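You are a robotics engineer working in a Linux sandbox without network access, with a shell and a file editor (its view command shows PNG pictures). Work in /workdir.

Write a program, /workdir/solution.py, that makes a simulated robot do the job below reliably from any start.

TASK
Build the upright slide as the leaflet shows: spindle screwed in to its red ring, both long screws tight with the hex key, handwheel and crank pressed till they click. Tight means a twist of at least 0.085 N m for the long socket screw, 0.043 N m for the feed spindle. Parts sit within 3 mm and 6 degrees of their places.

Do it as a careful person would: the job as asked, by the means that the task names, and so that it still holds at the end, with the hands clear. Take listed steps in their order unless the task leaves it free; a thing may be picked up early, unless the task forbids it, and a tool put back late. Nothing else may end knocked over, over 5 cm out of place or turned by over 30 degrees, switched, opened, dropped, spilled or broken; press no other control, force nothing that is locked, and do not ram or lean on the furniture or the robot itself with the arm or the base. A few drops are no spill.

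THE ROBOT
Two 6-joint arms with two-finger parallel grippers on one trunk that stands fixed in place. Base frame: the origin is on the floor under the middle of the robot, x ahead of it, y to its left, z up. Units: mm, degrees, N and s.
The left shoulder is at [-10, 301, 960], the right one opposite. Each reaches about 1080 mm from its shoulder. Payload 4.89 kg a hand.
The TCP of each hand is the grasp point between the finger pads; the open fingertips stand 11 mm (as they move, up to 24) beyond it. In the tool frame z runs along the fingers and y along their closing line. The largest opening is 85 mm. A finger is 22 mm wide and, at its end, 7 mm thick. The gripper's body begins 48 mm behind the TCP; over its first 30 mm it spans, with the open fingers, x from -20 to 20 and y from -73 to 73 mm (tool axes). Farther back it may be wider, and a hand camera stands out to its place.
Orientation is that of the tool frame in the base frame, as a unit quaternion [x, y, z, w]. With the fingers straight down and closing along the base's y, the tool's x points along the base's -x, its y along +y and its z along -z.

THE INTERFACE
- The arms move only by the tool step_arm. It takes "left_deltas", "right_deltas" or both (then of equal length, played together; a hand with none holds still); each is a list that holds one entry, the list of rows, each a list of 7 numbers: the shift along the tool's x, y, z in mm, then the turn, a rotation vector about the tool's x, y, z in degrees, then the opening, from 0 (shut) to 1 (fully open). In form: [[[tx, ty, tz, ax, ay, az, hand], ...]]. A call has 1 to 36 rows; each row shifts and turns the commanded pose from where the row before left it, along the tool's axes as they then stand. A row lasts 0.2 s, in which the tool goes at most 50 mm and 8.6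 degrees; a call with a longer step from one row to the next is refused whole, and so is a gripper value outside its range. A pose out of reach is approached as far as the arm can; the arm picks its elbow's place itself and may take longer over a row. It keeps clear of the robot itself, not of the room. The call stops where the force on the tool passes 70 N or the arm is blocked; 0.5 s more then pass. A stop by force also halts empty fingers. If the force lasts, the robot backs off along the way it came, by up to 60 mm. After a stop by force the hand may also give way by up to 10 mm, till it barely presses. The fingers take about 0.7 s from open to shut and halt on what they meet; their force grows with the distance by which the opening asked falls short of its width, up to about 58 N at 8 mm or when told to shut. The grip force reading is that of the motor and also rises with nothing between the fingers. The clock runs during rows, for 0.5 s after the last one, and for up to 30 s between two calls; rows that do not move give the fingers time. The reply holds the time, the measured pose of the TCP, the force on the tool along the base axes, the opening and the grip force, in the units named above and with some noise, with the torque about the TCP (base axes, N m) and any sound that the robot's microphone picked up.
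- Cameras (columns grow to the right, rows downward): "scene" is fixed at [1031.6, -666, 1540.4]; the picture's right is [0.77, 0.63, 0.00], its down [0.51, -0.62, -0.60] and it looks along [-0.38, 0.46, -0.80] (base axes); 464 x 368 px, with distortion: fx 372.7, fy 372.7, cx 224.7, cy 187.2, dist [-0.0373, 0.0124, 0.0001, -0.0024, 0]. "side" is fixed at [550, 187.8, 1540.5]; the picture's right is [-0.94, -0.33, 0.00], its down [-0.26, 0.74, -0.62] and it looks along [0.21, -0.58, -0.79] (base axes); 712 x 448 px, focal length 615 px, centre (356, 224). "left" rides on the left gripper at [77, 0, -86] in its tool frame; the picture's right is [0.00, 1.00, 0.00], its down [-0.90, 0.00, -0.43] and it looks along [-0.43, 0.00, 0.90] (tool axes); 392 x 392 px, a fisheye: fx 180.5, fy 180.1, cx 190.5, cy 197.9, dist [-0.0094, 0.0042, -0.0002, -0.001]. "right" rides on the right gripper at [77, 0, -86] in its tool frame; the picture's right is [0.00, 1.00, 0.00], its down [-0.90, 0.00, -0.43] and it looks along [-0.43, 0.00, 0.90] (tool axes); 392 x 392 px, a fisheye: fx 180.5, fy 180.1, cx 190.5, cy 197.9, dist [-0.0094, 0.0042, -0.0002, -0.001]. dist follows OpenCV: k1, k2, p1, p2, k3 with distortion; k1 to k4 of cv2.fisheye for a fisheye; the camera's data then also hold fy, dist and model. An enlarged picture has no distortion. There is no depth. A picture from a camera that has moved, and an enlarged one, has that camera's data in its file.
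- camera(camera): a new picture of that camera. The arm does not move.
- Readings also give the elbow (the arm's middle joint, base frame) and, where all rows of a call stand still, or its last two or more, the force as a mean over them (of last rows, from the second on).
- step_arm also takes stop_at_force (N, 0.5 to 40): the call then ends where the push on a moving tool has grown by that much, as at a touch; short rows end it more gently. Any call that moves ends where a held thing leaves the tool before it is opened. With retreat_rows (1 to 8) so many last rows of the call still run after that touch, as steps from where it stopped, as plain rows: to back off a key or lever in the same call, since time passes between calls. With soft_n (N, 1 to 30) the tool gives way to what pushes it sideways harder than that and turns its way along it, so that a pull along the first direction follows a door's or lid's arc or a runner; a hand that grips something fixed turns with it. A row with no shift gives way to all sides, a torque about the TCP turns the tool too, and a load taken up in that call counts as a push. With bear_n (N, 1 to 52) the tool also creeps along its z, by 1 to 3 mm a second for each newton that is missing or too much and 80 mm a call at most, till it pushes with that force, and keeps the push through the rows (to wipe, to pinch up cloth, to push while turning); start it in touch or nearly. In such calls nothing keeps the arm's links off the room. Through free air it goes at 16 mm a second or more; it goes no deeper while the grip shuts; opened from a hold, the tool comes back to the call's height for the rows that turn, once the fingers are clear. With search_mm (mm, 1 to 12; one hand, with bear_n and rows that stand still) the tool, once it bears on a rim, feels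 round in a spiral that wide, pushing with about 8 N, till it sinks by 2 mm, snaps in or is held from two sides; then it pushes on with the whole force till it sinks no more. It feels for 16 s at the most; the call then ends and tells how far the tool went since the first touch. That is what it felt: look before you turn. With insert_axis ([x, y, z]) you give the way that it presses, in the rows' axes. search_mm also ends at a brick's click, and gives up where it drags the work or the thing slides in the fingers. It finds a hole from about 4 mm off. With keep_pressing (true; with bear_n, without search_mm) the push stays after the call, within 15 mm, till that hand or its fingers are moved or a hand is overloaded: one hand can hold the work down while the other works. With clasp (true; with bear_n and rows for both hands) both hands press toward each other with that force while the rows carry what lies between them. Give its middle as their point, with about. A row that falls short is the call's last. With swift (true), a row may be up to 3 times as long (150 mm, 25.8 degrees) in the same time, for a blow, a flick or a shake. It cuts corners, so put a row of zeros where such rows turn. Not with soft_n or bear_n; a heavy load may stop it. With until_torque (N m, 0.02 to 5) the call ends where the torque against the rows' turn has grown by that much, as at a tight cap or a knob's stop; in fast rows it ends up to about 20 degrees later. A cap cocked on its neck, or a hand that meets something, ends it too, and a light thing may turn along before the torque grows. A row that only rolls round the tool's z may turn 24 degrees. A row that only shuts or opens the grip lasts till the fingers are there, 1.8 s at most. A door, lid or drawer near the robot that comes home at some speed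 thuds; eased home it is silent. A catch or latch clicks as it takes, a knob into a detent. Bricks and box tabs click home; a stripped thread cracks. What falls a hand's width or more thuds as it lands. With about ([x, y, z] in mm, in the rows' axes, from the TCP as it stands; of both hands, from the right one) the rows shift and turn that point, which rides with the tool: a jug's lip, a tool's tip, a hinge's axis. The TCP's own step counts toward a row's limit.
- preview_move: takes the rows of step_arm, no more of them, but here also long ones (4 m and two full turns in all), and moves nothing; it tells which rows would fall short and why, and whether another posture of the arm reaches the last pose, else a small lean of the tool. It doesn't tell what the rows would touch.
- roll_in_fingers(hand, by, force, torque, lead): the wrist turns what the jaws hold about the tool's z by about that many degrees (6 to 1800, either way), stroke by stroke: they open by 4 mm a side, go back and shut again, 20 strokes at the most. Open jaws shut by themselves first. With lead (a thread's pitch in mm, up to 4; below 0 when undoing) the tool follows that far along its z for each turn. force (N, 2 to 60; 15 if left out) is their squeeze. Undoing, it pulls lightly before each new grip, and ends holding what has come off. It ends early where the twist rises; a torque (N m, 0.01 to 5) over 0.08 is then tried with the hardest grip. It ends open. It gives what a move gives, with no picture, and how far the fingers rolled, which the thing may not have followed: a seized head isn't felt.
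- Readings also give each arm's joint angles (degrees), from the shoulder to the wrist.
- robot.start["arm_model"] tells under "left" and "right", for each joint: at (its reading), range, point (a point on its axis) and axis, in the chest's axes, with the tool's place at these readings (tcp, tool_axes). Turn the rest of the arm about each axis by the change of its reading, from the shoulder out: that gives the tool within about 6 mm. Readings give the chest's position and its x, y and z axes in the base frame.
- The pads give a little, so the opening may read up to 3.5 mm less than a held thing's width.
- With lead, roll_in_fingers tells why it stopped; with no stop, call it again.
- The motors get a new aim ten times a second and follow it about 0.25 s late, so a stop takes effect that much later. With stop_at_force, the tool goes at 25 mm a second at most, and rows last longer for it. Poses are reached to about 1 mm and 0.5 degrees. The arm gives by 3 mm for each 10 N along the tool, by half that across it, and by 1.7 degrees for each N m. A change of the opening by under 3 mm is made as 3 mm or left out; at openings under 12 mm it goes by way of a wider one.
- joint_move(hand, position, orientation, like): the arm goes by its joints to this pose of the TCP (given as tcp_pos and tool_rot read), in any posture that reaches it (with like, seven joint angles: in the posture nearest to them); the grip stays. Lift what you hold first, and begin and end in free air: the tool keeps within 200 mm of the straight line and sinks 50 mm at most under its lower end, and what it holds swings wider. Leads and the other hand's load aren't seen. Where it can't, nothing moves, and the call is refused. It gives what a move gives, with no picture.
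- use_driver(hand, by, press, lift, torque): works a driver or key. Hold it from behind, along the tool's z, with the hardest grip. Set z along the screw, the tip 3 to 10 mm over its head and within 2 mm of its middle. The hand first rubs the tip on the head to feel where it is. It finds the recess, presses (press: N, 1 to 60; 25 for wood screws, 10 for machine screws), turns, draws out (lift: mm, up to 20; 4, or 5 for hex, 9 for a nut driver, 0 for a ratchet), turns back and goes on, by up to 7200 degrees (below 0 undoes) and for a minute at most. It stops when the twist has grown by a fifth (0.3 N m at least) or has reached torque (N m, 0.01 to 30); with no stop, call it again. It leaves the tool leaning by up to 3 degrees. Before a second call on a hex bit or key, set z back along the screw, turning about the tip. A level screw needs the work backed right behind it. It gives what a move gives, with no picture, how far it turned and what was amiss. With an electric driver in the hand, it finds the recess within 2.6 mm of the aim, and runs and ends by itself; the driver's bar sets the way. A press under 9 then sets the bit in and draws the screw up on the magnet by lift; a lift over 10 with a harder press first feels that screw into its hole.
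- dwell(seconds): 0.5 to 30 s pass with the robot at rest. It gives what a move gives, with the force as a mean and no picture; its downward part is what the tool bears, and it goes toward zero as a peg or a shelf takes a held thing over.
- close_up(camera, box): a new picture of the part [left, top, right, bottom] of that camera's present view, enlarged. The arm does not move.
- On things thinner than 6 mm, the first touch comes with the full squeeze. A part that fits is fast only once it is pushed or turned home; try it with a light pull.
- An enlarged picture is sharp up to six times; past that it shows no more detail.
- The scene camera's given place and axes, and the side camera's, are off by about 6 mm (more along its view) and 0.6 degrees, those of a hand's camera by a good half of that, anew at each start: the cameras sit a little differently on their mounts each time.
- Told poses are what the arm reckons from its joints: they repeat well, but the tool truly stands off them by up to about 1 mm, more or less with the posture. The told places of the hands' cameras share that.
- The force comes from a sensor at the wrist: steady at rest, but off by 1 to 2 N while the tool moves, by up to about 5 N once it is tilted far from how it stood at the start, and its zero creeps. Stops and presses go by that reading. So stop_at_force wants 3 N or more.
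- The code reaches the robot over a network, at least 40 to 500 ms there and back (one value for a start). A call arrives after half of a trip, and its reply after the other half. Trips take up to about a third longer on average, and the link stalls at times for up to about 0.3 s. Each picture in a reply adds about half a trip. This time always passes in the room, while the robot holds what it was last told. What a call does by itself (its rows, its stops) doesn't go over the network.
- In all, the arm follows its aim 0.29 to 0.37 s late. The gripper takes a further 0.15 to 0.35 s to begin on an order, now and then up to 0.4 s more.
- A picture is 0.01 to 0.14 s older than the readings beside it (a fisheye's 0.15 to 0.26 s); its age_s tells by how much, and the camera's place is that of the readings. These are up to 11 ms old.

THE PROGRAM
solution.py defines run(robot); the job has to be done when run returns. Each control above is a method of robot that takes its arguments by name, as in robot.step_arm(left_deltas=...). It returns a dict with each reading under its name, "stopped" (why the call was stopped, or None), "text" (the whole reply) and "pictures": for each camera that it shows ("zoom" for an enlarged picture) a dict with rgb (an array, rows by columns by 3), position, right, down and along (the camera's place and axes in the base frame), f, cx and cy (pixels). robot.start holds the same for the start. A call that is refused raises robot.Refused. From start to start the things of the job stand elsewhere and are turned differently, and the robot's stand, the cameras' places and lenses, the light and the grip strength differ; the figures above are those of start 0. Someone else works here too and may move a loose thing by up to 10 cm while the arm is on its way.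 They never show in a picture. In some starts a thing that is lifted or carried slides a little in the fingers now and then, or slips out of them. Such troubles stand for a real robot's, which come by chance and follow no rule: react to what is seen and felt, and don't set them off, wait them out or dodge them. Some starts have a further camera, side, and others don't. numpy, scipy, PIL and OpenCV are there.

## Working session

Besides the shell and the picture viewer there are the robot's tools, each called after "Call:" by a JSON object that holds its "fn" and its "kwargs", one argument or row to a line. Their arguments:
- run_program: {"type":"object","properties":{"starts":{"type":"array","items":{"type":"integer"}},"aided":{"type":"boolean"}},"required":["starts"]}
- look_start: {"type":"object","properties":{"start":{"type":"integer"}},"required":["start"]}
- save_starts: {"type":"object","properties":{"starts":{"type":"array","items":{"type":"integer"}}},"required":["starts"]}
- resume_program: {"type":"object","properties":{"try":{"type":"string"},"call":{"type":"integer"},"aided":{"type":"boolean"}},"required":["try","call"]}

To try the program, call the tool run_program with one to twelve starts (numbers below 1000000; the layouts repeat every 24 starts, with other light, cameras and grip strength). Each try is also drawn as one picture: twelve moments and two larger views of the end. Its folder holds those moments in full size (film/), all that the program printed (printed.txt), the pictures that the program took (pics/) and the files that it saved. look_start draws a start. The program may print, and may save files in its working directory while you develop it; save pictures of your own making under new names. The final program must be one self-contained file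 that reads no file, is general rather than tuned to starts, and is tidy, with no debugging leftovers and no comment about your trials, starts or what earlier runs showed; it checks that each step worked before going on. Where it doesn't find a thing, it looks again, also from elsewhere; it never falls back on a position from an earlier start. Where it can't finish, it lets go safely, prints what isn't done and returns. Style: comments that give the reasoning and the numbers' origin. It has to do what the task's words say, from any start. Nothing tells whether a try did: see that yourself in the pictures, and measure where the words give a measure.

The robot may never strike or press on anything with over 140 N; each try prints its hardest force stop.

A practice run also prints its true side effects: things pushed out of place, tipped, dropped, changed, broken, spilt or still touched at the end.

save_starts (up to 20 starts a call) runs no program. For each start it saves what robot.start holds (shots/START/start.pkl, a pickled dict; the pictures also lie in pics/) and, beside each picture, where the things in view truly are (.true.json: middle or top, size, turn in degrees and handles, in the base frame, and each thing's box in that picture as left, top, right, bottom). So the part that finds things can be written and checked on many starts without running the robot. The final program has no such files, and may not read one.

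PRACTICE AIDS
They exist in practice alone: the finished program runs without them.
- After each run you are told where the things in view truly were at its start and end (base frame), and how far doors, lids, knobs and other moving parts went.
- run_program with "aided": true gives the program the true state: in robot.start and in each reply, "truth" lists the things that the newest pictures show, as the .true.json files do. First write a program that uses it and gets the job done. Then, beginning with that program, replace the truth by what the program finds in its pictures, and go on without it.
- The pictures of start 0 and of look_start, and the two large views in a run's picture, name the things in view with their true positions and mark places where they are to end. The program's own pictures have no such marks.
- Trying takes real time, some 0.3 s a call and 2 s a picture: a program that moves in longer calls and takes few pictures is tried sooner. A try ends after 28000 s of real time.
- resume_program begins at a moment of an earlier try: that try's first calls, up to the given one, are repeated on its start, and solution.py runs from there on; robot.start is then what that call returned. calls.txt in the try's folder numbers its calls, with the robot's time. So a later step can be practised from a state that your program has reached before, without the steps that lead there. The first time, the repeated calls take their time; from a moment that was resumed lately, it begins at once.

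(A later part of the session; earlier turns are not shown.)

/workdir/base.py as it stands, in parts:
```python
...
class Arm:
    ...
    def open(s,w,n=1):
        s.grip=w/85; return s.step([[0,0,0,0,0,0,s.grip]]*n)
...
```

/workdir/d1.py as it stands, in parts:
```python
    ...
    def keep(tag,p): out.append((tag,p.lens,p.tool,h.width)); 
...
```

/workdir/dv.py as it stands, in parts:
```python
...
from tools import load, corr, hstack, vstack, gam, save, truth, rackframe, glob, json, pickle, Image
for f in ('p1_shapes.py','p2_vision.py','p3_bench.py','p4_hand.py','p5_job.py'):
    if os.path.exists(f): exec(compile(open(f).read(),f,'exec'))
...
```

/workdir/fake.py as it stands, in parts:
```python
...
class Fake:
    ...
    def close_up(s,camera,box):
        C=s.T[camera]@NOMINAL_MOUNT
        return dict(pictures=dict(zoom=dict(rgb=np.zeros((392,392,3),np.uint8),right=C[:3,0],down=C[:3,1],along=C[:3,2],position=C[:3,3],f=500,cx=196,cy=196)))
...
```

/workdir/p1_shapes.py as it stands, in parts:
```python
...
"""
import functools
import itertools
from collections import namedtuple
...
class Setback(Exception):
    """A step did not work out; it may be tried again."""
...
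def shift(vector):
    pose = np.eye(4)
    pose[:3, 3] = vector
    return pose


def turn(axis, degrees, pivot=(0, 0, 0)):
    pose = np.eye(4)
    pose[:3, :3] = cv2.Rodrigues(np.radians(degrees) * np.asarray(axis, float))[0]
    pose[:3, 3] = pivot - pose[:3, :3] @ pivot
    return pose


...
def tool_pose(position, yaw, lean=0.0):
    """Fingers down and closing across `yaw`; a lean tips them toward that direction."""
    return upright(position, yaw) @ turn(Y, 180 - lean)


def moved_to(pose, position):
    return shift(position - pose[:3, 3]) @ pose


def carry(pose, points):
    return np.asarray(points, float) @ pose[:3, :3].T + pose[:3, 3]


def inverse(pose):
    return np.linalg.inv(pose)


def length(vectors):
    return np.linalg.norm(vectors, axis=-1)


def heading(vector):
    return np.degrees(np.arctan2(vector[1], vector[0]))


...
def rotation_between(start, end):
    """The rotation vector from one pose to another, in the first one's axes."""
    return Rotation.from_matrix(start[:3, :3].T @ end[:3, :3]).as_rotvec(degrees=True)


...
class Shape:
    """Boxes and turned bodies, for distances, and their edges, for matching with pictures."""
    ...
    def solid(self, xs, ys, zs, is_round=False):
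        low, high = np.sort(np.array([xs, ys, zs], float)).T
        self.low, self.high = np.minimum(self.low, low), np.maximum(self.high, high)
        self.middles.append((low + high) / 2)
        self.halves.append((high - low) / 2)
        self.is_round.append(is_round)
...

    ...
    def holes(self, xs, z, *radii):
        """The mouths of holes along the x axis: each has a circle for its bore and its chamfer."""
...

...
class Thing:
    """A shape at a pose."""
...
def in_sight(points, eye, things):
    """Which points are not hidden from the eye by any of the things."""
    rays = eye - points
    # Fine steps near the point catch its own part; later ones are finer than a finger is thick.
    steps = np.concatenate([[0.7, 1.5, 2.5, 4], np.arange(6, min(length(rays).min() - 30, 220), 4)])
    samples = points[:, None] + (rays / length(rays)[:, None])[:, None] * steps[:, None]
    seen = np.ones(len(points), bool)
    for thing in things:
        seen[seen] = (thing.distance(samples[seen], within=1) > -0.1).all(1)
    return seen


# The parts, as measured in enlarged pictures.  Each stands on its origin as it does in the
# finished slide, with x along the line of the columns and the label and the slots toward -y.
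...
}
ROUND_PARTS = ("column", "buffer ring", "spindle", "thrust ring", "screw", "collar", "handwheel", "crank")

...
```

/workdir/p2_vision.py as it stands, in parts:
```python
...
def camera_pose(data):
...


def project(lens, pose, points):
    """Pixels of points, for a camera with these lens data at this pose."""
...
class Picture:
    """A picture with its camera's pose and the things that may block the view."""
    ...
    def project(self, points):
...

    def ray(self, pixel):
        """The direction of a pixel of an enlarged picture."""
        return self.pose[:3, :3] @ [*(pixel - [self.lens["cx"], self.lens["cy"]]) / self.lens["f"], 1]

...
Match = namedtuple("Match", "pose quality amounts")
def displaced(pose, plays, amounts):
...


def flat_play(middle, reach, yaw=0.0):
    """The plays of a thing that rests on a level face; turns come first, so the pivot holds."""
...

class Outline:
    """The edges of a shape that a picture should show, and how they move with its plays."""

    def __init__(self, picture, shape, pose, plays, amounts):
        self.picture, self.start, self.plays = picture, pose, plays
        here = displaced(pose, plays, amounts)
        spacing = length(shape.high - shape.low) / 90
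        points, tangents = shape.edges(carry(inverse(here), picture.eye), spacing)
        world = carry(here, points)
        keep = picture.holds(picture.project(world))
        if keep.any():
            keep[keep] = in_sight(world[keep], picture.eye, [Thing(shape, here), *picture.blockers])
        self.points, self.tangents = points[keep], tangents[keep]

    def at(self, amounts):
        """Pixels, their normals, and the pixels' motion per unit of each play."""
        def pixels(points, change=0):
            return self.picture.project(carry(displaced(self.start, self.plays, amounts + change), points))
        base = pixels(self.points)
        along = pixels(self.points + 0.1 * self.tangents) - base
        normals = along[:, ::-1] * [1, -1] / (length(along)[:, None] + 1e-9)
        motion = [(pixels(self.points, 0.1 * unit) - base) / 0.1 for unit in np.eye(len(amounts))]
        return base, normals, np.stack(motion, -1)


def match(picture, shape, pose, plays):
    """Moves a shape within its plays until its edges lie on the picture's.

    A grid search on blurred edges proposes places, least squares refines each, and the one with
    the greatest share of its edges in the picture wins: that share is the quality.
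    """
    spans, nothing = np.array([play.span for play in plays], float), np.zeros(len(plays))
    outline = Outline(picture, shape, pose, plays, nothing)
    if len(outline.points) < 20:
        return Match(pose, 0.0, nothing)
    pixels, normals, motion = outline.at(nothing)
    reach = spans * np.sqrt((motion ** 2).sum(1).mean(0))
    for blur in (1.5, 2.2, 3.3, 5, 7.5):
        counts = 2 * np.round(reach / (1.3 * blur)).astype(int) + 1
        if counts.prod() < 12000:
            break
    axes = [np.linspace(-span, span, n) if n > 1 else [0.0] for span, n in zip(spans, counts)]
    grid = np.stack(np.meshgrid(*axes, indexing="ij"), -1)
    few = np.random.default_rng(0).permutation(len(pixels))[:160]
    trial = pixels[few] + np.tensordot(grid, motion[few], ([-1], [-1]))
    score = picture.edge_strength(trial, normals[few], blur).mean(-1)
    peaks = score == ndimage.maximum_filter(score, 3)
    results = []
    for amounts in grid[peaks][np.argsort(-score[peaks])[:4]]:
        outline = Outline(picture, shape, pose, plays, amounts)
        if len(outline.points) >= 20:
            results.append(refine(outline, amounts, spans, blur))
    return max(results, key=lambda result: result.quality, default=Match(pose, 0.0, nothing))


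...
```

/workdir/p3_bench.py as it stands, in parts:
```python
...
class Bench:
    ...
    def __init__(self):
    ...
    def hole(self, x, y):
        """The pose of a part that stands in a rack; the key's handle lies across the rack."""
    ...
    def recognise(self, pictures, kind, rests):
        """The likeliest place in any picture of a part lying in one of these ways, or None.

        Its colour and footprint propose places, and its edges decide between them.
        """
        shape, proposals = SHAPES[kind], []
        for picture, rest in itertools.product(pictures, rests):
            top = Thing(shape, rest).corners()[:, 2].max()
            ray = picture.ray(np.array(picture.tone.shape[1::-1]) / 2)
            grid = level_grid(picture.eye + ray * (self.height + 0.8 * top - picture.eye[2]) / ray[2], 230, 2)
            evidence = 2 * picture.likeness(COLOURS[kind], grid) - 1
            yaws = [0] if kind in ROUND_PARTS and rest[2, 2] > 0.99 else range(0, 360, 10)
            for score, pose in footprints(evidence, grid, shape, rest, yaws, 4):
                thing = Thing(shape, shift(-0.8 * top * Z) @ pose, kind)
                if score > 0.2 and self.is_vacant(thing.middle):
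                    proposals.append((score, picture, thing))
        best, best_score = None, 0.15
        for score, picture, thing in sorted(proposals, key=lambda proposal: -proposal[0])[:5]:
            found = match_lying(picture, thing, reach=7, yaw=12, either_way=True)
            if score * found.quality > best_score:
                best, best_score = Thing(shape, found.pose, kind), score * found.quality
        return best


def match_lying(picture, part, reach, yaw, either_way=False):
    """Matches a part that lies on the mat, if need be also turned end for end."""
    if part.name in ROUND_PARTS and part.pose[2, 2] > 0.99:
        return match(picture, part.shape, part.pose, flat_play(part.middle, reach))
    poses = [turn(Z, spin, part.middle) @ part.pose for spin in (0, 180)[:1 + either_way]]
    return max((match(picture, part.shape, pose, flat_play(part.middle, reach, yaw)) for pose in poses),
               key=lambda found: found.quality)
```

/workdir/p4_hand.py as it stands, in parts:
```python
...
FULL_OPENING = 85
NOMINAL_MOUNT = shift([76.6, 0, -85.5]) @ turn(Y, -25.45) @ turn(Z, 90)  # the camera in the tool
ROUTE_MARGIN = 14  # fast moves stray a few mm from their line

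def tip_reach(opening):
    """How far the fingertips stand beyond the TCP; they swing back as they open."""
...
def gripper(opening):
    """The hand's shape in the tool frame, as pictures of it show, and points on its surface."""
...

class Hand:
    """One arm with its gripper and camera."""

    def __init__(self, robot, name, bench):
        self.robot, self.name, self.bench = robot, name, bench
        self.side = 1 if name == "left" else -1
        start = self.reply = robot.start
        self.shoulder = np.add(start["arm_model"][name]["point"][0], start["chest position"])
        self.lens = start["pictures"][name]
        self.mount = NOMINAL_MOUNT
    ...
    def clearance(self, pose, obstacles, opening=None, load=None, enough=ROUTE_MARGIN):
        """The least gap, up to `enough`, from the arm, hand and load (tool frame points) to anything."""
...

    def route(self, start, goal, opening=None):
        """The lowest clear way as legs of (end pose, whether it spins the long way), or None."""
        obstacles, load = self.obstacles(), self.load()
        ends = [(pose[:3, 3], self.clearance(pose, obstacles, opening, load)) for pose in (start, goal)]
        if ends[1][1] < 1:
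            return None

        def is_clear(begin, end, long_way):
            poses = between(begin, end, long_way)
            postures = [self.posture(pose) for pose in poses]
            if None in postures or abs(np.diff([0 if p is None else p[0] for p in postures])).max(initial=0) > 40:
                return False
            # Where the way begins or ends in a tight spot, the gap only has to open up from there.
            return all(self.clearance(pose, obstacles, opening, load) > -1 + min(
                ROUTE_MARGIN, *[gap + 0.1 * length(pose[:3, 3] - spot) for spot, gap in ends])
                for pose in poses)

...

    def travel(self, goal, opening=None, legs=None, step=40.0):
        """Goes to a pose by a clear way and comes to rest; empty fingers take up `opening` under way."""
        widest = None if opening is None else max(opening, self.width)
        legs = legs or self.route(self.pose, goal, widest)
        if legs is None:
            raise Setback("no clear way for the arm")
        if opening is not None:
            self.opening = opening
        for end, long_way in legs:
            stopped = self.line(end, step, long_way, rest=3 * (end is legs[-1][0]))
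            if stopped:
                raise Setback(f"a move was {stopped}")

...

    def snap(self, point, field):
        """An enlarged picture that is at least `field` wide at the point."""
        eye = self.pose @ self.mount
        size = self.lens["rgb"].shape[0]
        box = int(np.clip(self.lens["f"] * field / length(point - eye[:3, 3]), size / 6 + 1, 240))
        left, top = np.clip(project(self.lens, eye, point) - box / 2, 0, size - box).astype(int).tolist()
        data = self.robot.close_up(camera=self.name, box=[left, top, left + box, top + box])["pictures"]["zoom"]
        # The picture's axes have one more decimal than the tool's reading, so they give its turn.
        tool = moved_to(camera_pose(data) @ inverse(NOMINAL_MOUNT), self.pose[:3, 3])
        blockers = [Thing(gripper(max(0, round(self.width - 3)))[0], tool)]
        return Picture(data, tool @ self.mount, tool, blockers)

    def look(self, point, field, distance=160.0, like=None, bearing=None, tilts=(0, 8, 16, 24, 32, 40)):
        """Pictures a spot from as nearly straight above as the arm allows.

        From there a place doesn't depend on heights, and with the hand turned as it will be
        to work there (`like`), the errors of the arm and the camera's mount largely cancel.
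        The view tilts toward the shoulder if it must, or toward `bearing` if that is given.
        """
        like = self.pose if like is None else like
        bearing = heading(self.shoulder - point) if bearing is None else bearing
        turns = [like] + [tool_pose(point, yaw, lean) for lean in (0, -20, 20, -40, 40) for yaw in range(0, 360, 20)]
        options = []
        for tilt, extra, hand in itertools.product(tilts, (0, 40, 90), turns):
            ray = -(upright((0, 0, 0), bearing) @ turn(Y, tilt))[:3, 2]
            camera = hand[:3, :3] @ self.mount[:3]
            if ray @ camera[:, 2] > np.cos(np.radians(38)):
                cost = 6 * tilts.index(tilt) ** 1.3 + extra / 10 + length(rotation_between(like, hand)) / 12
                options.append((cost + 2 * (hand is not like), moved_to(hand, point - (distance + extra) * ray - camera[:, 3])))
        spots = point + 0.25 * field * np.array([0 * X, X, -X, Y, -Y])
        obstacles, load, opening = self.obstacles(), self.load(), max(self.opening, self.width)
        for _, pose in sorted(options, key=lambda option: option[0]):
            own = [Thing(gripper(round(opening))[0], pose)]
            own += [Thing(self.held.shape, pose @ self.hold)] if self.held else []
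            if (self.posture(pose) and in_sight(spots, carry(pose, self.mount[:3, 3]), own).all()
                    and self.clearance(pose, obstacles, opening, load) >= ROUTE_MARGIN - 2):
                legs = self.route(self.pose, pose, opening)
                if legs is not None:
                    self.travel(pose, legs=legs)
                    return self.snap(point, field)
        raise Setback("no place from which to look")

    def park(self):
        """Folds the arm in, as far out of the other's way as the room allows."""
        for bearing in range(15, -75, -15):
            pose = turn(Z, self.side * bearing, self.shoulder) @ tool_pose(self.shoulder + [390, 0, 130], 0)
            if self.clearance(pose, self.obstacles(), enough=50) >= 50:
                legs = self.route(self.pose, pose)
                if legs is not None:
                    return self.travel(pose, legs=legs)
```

```bash
cd /workdir && python3 - <<'EOF'
s=open('p1_shapes.py').read()
s=s.replace("np.arange(6, min(length(rays).min() - 30, 220), 4)])","np.arange(6, length(rays).min() - 30, 4)])")
s=s.replace('''    for thing in things:
        seen[seen] = (thing.distance(samples[seen], within=1) > -0.1).all(1)
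''','''    low, high = samples.min((0, 1)), samples.max((0, 1))
    for thing in things:
        corners = thing.corners()
        if (corners.max(0) > low).all() and (corners.min(0) < high).all():
            seen[seen] = (thing.distance(samples[seen], within=1) > -0.1).all(1)
''')
s=s.replace('''# The parts, as measured''','''def face(*radii):
    """Circles about the origin: the end of a rod or the mouth of a hole."""
    rim = max(radii)
    return Shape().holes([0], 0, *radii).solid((-rim, rim), (-rim, rim), (-0.1, 0), is_round=True)


# The parts, as measured''')
s=s.replace('''ROUND_PARTS = (''','''FOOT_HOLE, COLUMN_TOP, NUT_MOUTH = face(7.1, 8.15), face(3.2, 4.1, 6.5, 7), face(4.35, 5.7, 8.5, 9)
SPINDLE_TOP, PLATE_HOLE, SCREW_HEAD = face(3.05, 4), face(3.3, 4), face(2.8, 4.5, 5)
CRANK_HOLE, RACK_HOLE = face(3.15), face(3.3)
ROUND_PARTS = (''')
open('p1_shapes.py','w').write(s)

s=open('p2_vision.py').read()
s=s.replace('''        if keep.any():
            keep[keep] = in_sight(world[keep], picture.eye, [Thing(shape, here), *picture.blockers])
''','''        if keep.any():
            others = [thing for thing in picture.blockers if thing is not itself]
            keep[keep] = in_sight(world[keep], picture.eye, [Thing(shape, here), *others])
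''')
s=s.replace('''    def __init__(self, picture, shape, pose, plays, amounts):
        self.picture, self.start, self.plays = picture, pose, plays
        here = displaced(pose, plays, amounts)
''','''    def __init__(self, picture, itself, plays, amounts):
        self.picture, self.start, self.plays = picture, itself.pose, plays
        shape, here = itself.shape, displaced(itself.pose, plays, amounts)
''')
s=s.replace('''def match(picture, shape, pose, plays):
    """Moves a shape within''','''def match(picture, thing, plays):
    """Moves a thing within''')
s=s.replace("outline = Outline(picture, shape, pose, plays, nothing)","outline = Outline(picture, thing, plays, nothing)")
s=s.replace("outline = Outline(picture, shape, pose, plays, amounts)","outline = Outline(picture, thing, plays, amounts)")
s=s.replace("return Match(pose, 0.0, nothing)","return Match(thing.pose, 0.0, nothing)").replace("default=Match(pose, 0.0, nothing)","default=Match(thing.pose, 0.0, nothing)")
s=s.replace('"""The edges of a shape that a picture','"""The edges of a thing that a picture')
open('p2_vision.py','w').write(s)

s=open('p3_bench.py').read()
s=s[:s.index('def match_lying')]+'''def match_lying(picture, part, reach, yaw, either_way=False):
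    """Matches a part that lies on the mat, if need be also turned end for end."""
    if part.name in ROUND_PARTS and part.pose[2, 2] > 0.99:
        return match(picture, part, flat_play(part.middle, reach))
    twin = Thing(part.shape, turn(Z, 180, part.middle) @ part.pose)
    return max((match(picture, thing, flat_play(part.middle, reach, yaw)) for thing in (part, twin)[:1 + either_way]),
               key=lambda found: found.quality)
'''
s=s.replace("if score * found.quality > best_score:","if found.quality > 0.6 and score * found.quality > best_score:")
s=s.replace("            found = match_lying(picture, thing, reach=7, yaw=12, either_way=True)\n","            found = match_lying(picture.behind(self.fixtures + self.parts), thing, 7, 12, either_way=True)\n")
open('p3_bench.py','w').write(s)
s=open('p2_vision.py').read()
s=s.replace('''    def ray(self, pixel):''','''    def behind(self, things):
        """The same picture with more things that may block the view."""
        picture = copy.copy(self)
        picture.blockers = self.blockers + list(things)
        return picture

    def ray(self, pixel):''')
open('p2_vision.py','w').write(s)
s=open('p1_shapes.py').read()
s=s.replace("import functools\n","import copy\nimport functools\n")
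open('p1_shapes.py','w').write(s)

s=open('p4_hand.py').read()
s=s.replace('''    def travel(self, goal, opening=None, legs=None, step=40.0):
        """Goes to a pose by a clear way and comes to rest; empty fingers take up `opening` under way."""
        widest = None if opening is None else max(opening, self.width)
        legs = legs or self.route(self.pose, goal, widest)
        if legs is None:
            raise Setback("no clear way for the arm")
        if opening is not None:
            self.opening = opening
''','''    def travel(self, goal, legs=None, step=40.0):
        """Goes to a pose by a clear way and comes to rest."""
        legs = legs or self.route(self.pose, goal)
        if legs is None:
            raise Setback("no clear way for the arm")
''')
s=s.replace("def route(self, start, goal, opening=None):","def route(self, start, goal):")
s=s.replace("self.clearance(pose, obstacles, opening, load)) for pose in (start, goal)]","self.clearance(pose, obstacles, load=load)) for pose in (start, goal)]")
s=s.replace("return all(self.clearance(pose, obstacles, opening, load) > -1","return all(self.clearance(pose, obstacles, load=load) > -1")
a=s.index("    def snap(self"); b=s.index("    def look(self")
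s=s[:a]+'''    def snap(self, points):
        """An enlarged picture that takes in these points."""
        pixels = project(self.lens, self.pose @ self.mount, points)
        size = self.lens["rgb"].shape[0]
        # A sixth of the view is as sharp as it gets; boxes much over 160 px come back distorted.
        box = int(np.clip(np.ptp(pixels, axis=0).max(), size / 6 + 1, 160))
        left, top = np.clip((pixels.min(0) + pixels.max(0) - box) / 2, 0, size - box).astype(int).tolist()
        data = self.robot.close_up(camera=self.name, box=[left, top, left + box, top + box])["pictures"]["zoom"]
        # The picture's axes have one more decimal than the tool's reading, so they give its turn.
        tool = moved_to(camera_pose(data) @ inverse(NOMINAL_MOUNT), self.pose[:3, 3])
        blockers = [Thing(gripper(max(0, round(self.width - 3)))[0], tool)] + [self.held] * bool(self.held)
        return Picture(data, tool @ self.mount, tool, blockers)

'''+s[b:]
s=s.replace('''        spots = point + 0.25 * field * np.array([0 * X, X, -X, Y, -Y])
        obstacles, load, opening = self.obstacles(), self.load(), max(self.opening, self.width)
''','''        spots = point + min(0.25 * field, 30) * np.array([0 * X, X, -X, Y, -Y])
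        obstacles, load = self.obstacles(), self.load()
''')
s=s.replace("own = [Thing(gripper(round(opening))[0], pose)]","own = [Thing(gripper(round(self.width))[0], pose)]")
s=s.replace('''self.clearance(pose, obstacles, opening, load) >= ROUTE_MARGIN - 2):
                legs = self.route(self.pose, pose, opening)
                if legs is not None:
                    self.travel(pose, legs=legs)
                    return self.snap(point, field)
''','''self.clearance(pose, obstacles, load=load) >= ROUTE_MARGIN - 2):
                legs = self.route(self.pose, pose)
                if legs is not None:
                    self.travel(pose, legs)
                    return self.snap(around(point, field))
''')
s=s.replace("return self.travel(pose, legs=legs)","return self.travel(pose, legs)")
s=s.replace('''class Hand:
''','''def around(point, field):
    return point + field / 2 * np.array([X, -X, Y, -Y, (X + Y) / 1.5, (X - Y) / 1.5, (Y - X) / 1.5, -(X + Y) / 1.5])


class Hand:
''')
s=s.replace('''    def park(self):''','''    def calibrate(self, anchors):
        """Finds the camera's true mount from views of the two column tops; returns their places.

        Turning the hand shows where the camera sits across it; leaning it shows how far along.
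        """
        middle, sightings = anchors.mean(0), []
        outward = heading(middle - self.shoulder)
        for yaw, lean, distance, tilt, bearing in CALIBRATION_VIEWS:
            try:
                picture = self.look(middle, 80, distance, tool_pose(middle, outward + yaw, lean),
                                    outward + bearing, (tilt,))
            except Setback:
                continue
            for i, anchor in enumerate(anchors):
                found = match(picture, Thing(COLUMN_TOP, shift(anchor)), flat_play(anchor, 12))
                if found.quality > 0.65:
                    sightings.append((picture, i, picture.project(found.pose[:3, 3])))
        if len(sightings) < 1.2 * len(CALIBRATION_VIEWS):
            raise Setback("too few views of the columns to calibrate the camera")

        def unpack(values):
            mount = NOMINAL_MOUNT @ shift(values[:3]) @ turn(values[3:6], 1)
            return mount, anchors + np.c_[values[6:10].reshape(2, 2), [values[10]] * 2]

        def misses(values):
            mount, places = unpack(values)
            seen = [(project(picture.lens, picture.tool @ mount, places[i]) - pixel)
                    * length(places[i] - picture.eye) / picture.lens["f"] for picture, i, pixel in sightings]
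            # A sighting is good to 0.2 mm; the mount is said to be off by some 4 mm and 0.4 degrees.
            return np.r_[np.ravel(seen) / 0.2, values[:6] / [4, 4, 6, 0.4, 0.4, 0.4]]

        solution = least_squares(misses, np.zeros(11), loss="soft_l1")
        if np.median(abs(solution.fun)) > 1.5:
            raise Setback("the views of the columns disagree")
        self.mount, places = unpack(solution.x)
        return places

    def park(self):''')
s=s.replace('''ROUTE_MARGIN = 14''','''# Hand yaw and lean, distance, and the view's tilt and bearing; yaws count from the arm's direction.
CALIBRATION_VIEWS = ((0, 0, 170, 0, 0), (0, 0, 260, 0, 0), (0, 0, 190, 22, 180), (0, 0, 190, 22, 90),
                     (0, -35, 170, 28, 0), (0, 15, 170, 35, 180), (100, 0, 170, 0, 0), (-100, 0, 170, 0, 0))
ROUTE_MARGIN = 14''')
open('p4_hand.py','w').write(s)
EOF
cat > p5_grasp.py <<'EOF'


# ----------------------------------------------------------------------------------- grasps

# The spot of a part that the pads hold, how far below it the fingertips reach, and the ways to
# close on it as (direction, width); no direction means any diameter.  Only the first way is
# used for fitting.  The spots are high enough for the fingers to clear what is already built.
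Grip = namedtuple("Grip", "spot bite ways")
GRIPS = {
    "foot": Grip((0, 0, 11), 9, [(Y, 76)]),
    "column": Grip((0, 0, 90), 9, [(None, 14)]),
    "buffer ring": Grip((0, 0, 4), 4, [(None, 24)]),
    "table": Grip((0, -4, 28), 8, [(Y, 34), (X, 76)]),
    "spindle": Grip((0, 0, 69), 7, [(None, 10)]),
    "thrust ring": Grip((0, 0, 4), 4, [(None, 20)]),
    "head plate": Grip((0, 0, 8), 6, [(Y, 32), (X, 76)]),
    "screw": Grip((0, 0, 121), 7, [(None, 10)]),
    "key": Grip((0, 0, 97), 12, [(Y, 16)]),
    "collar": Grip((0, 0, 6), 4, [(None, 26)]),
    "handwheel": Grip((0, 0, 10), 7, [(None, 54)]),
    "crank": Grip((0, 0, 28), 7, [(None, 13)]),
}
PAD_HALF_WIDTH = 11
LEAST_GAP = 2.0  # places are known to about 1 mm
RELEASE_GAP = 4  # on each side, on letting go
Grasp = namedtuple("Grasp", "pose width opening")
EVERY_SPIN = range(0, 360, 15)


def grasp_pose(part, width, yaw, lean, floor):
    """The tool's pose for a grasp whose fingertips stay above `floor`."""
    grip, tip = GRIPS[part.name], tip_reach(width)
    spot, axes = carry(part.pose, grip.spot), tool_pose((0, 0, 0), yaw, lean)[:3, :3]
    slope = axes[2, 0]
    # Leaning pads reach down only with one corner, so that is the one to put beside the spot.
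    position = spot - axes @ [-np.clip(14 * slope, -7, 7), 0, tip - 3]
    corner = axes @ [-PAD_HALF_WIDTH * np.sign(slope), 0, tip]
    position[2] = max(floor, spot[2] - grip.bite) - corner[2]
    return tool_pose(position, yaw, lean)


def closing_yaws(part, direction):
    """The hand's yaws at which level pads lie flat on the part."""
    axis = part.pose[:3, 2]
    if direction is None:
        return range(0, 360, 10) if abs(axis[2]) > 0.9 else (heading(axis), heading(-axis))
    normal = part.pose[:3, :3] @ direction
    return (heading(normal) + 90, heading(normal) - 90) if abs(normal[2]) < 0.2 else ()


def grasps(hand, part, leans, ways):
    """The grasps that the arm reaches and that have room, roomiest first for each lean in turn."""
    obstacles = hand.obstacles(ignore=[part, hand.bench.fixtures[0]])
    with_bench = hand.obstacles(ignore=[part])
    for lean, floor in itertools.product(leans, (1.2, 4)):
        options = []
        for direction, width in ways:
            for yaw in closing_yaws(part, direction):
                pose = grasp_pose(part, width, yaw, lean, hand.bench.height + floor)
                hover = shift(HOVER * Z) @ pose
                if not (hand.posture(pose) and hand.posture(hover)):
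                    continue
                for slack in (14, 7):
                    opening = min(width + slack, FULL_OPENING)
                    gap = min(hand.clearance(at, obstacles, opening, enough=10) for at in (pose, hover))
                    if gap >= LEAST_GAP and hand.clearance(pose, with_bench, opening, enough=1) > 0:
                        cost = (length(rotation_between(hand.pose, pose)) / 90 - gap - slack / 3
                                + 2 * (not sees_from_above(hand, pose, part.middle)))
                        options.append((cost, Grasp(pose, width, opening)))
                        break
        yield from (grasp for _, grasp in sorted(options, key=lambda option: option[0]))


def sees_from_above(hand, pose, point):
    """Whether the arm can hold its camera straight over a point with the hand turned like this."""
    return hand.posture(moved_to(pose, point + 160 * Z - pose[:3, :3] @ hand.mount[:3, 3])) is not None


def best_placing(hand, part, hold, width, places, lift):
    """Of these poses for a held part, the one that leaves the hand the most room; None if none does."""
    obstacles, best, best_cost = hand.obstacles(ignore=[part]), None, np.inf
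    for place in places:
        pose = place @ inverse(hold)
        posture = hand.posture(pose)
        if posture and pose[2, 2] < -0.17 and hand.posture(shift(lift * Z) @ pose):
            # The fingertips may come as close to the bench as they were in picking the part up.
            gap = hand.clearance(shift(Z) @ pose, obstacles, min(width + 2 * RELEASE_GAP, FULL_OPENING), enough=8)
            cost = abs(posture[0]) / 90 - gap + 2 * (not sees_from_above(hand, pose, place[:3, 3] + 20 * Z))
            if gap >= 1.2 and cost < best_cost:
                best, best_cost = place, cost
    return best
EOF
sed -i 's/^LEAST_GAP = 2.0/HOVER = 25  # the last stretch down to a part is guarded\nLEAST_GAP = 2.0/' p5_grasp.py
```

```text
(no output)
```

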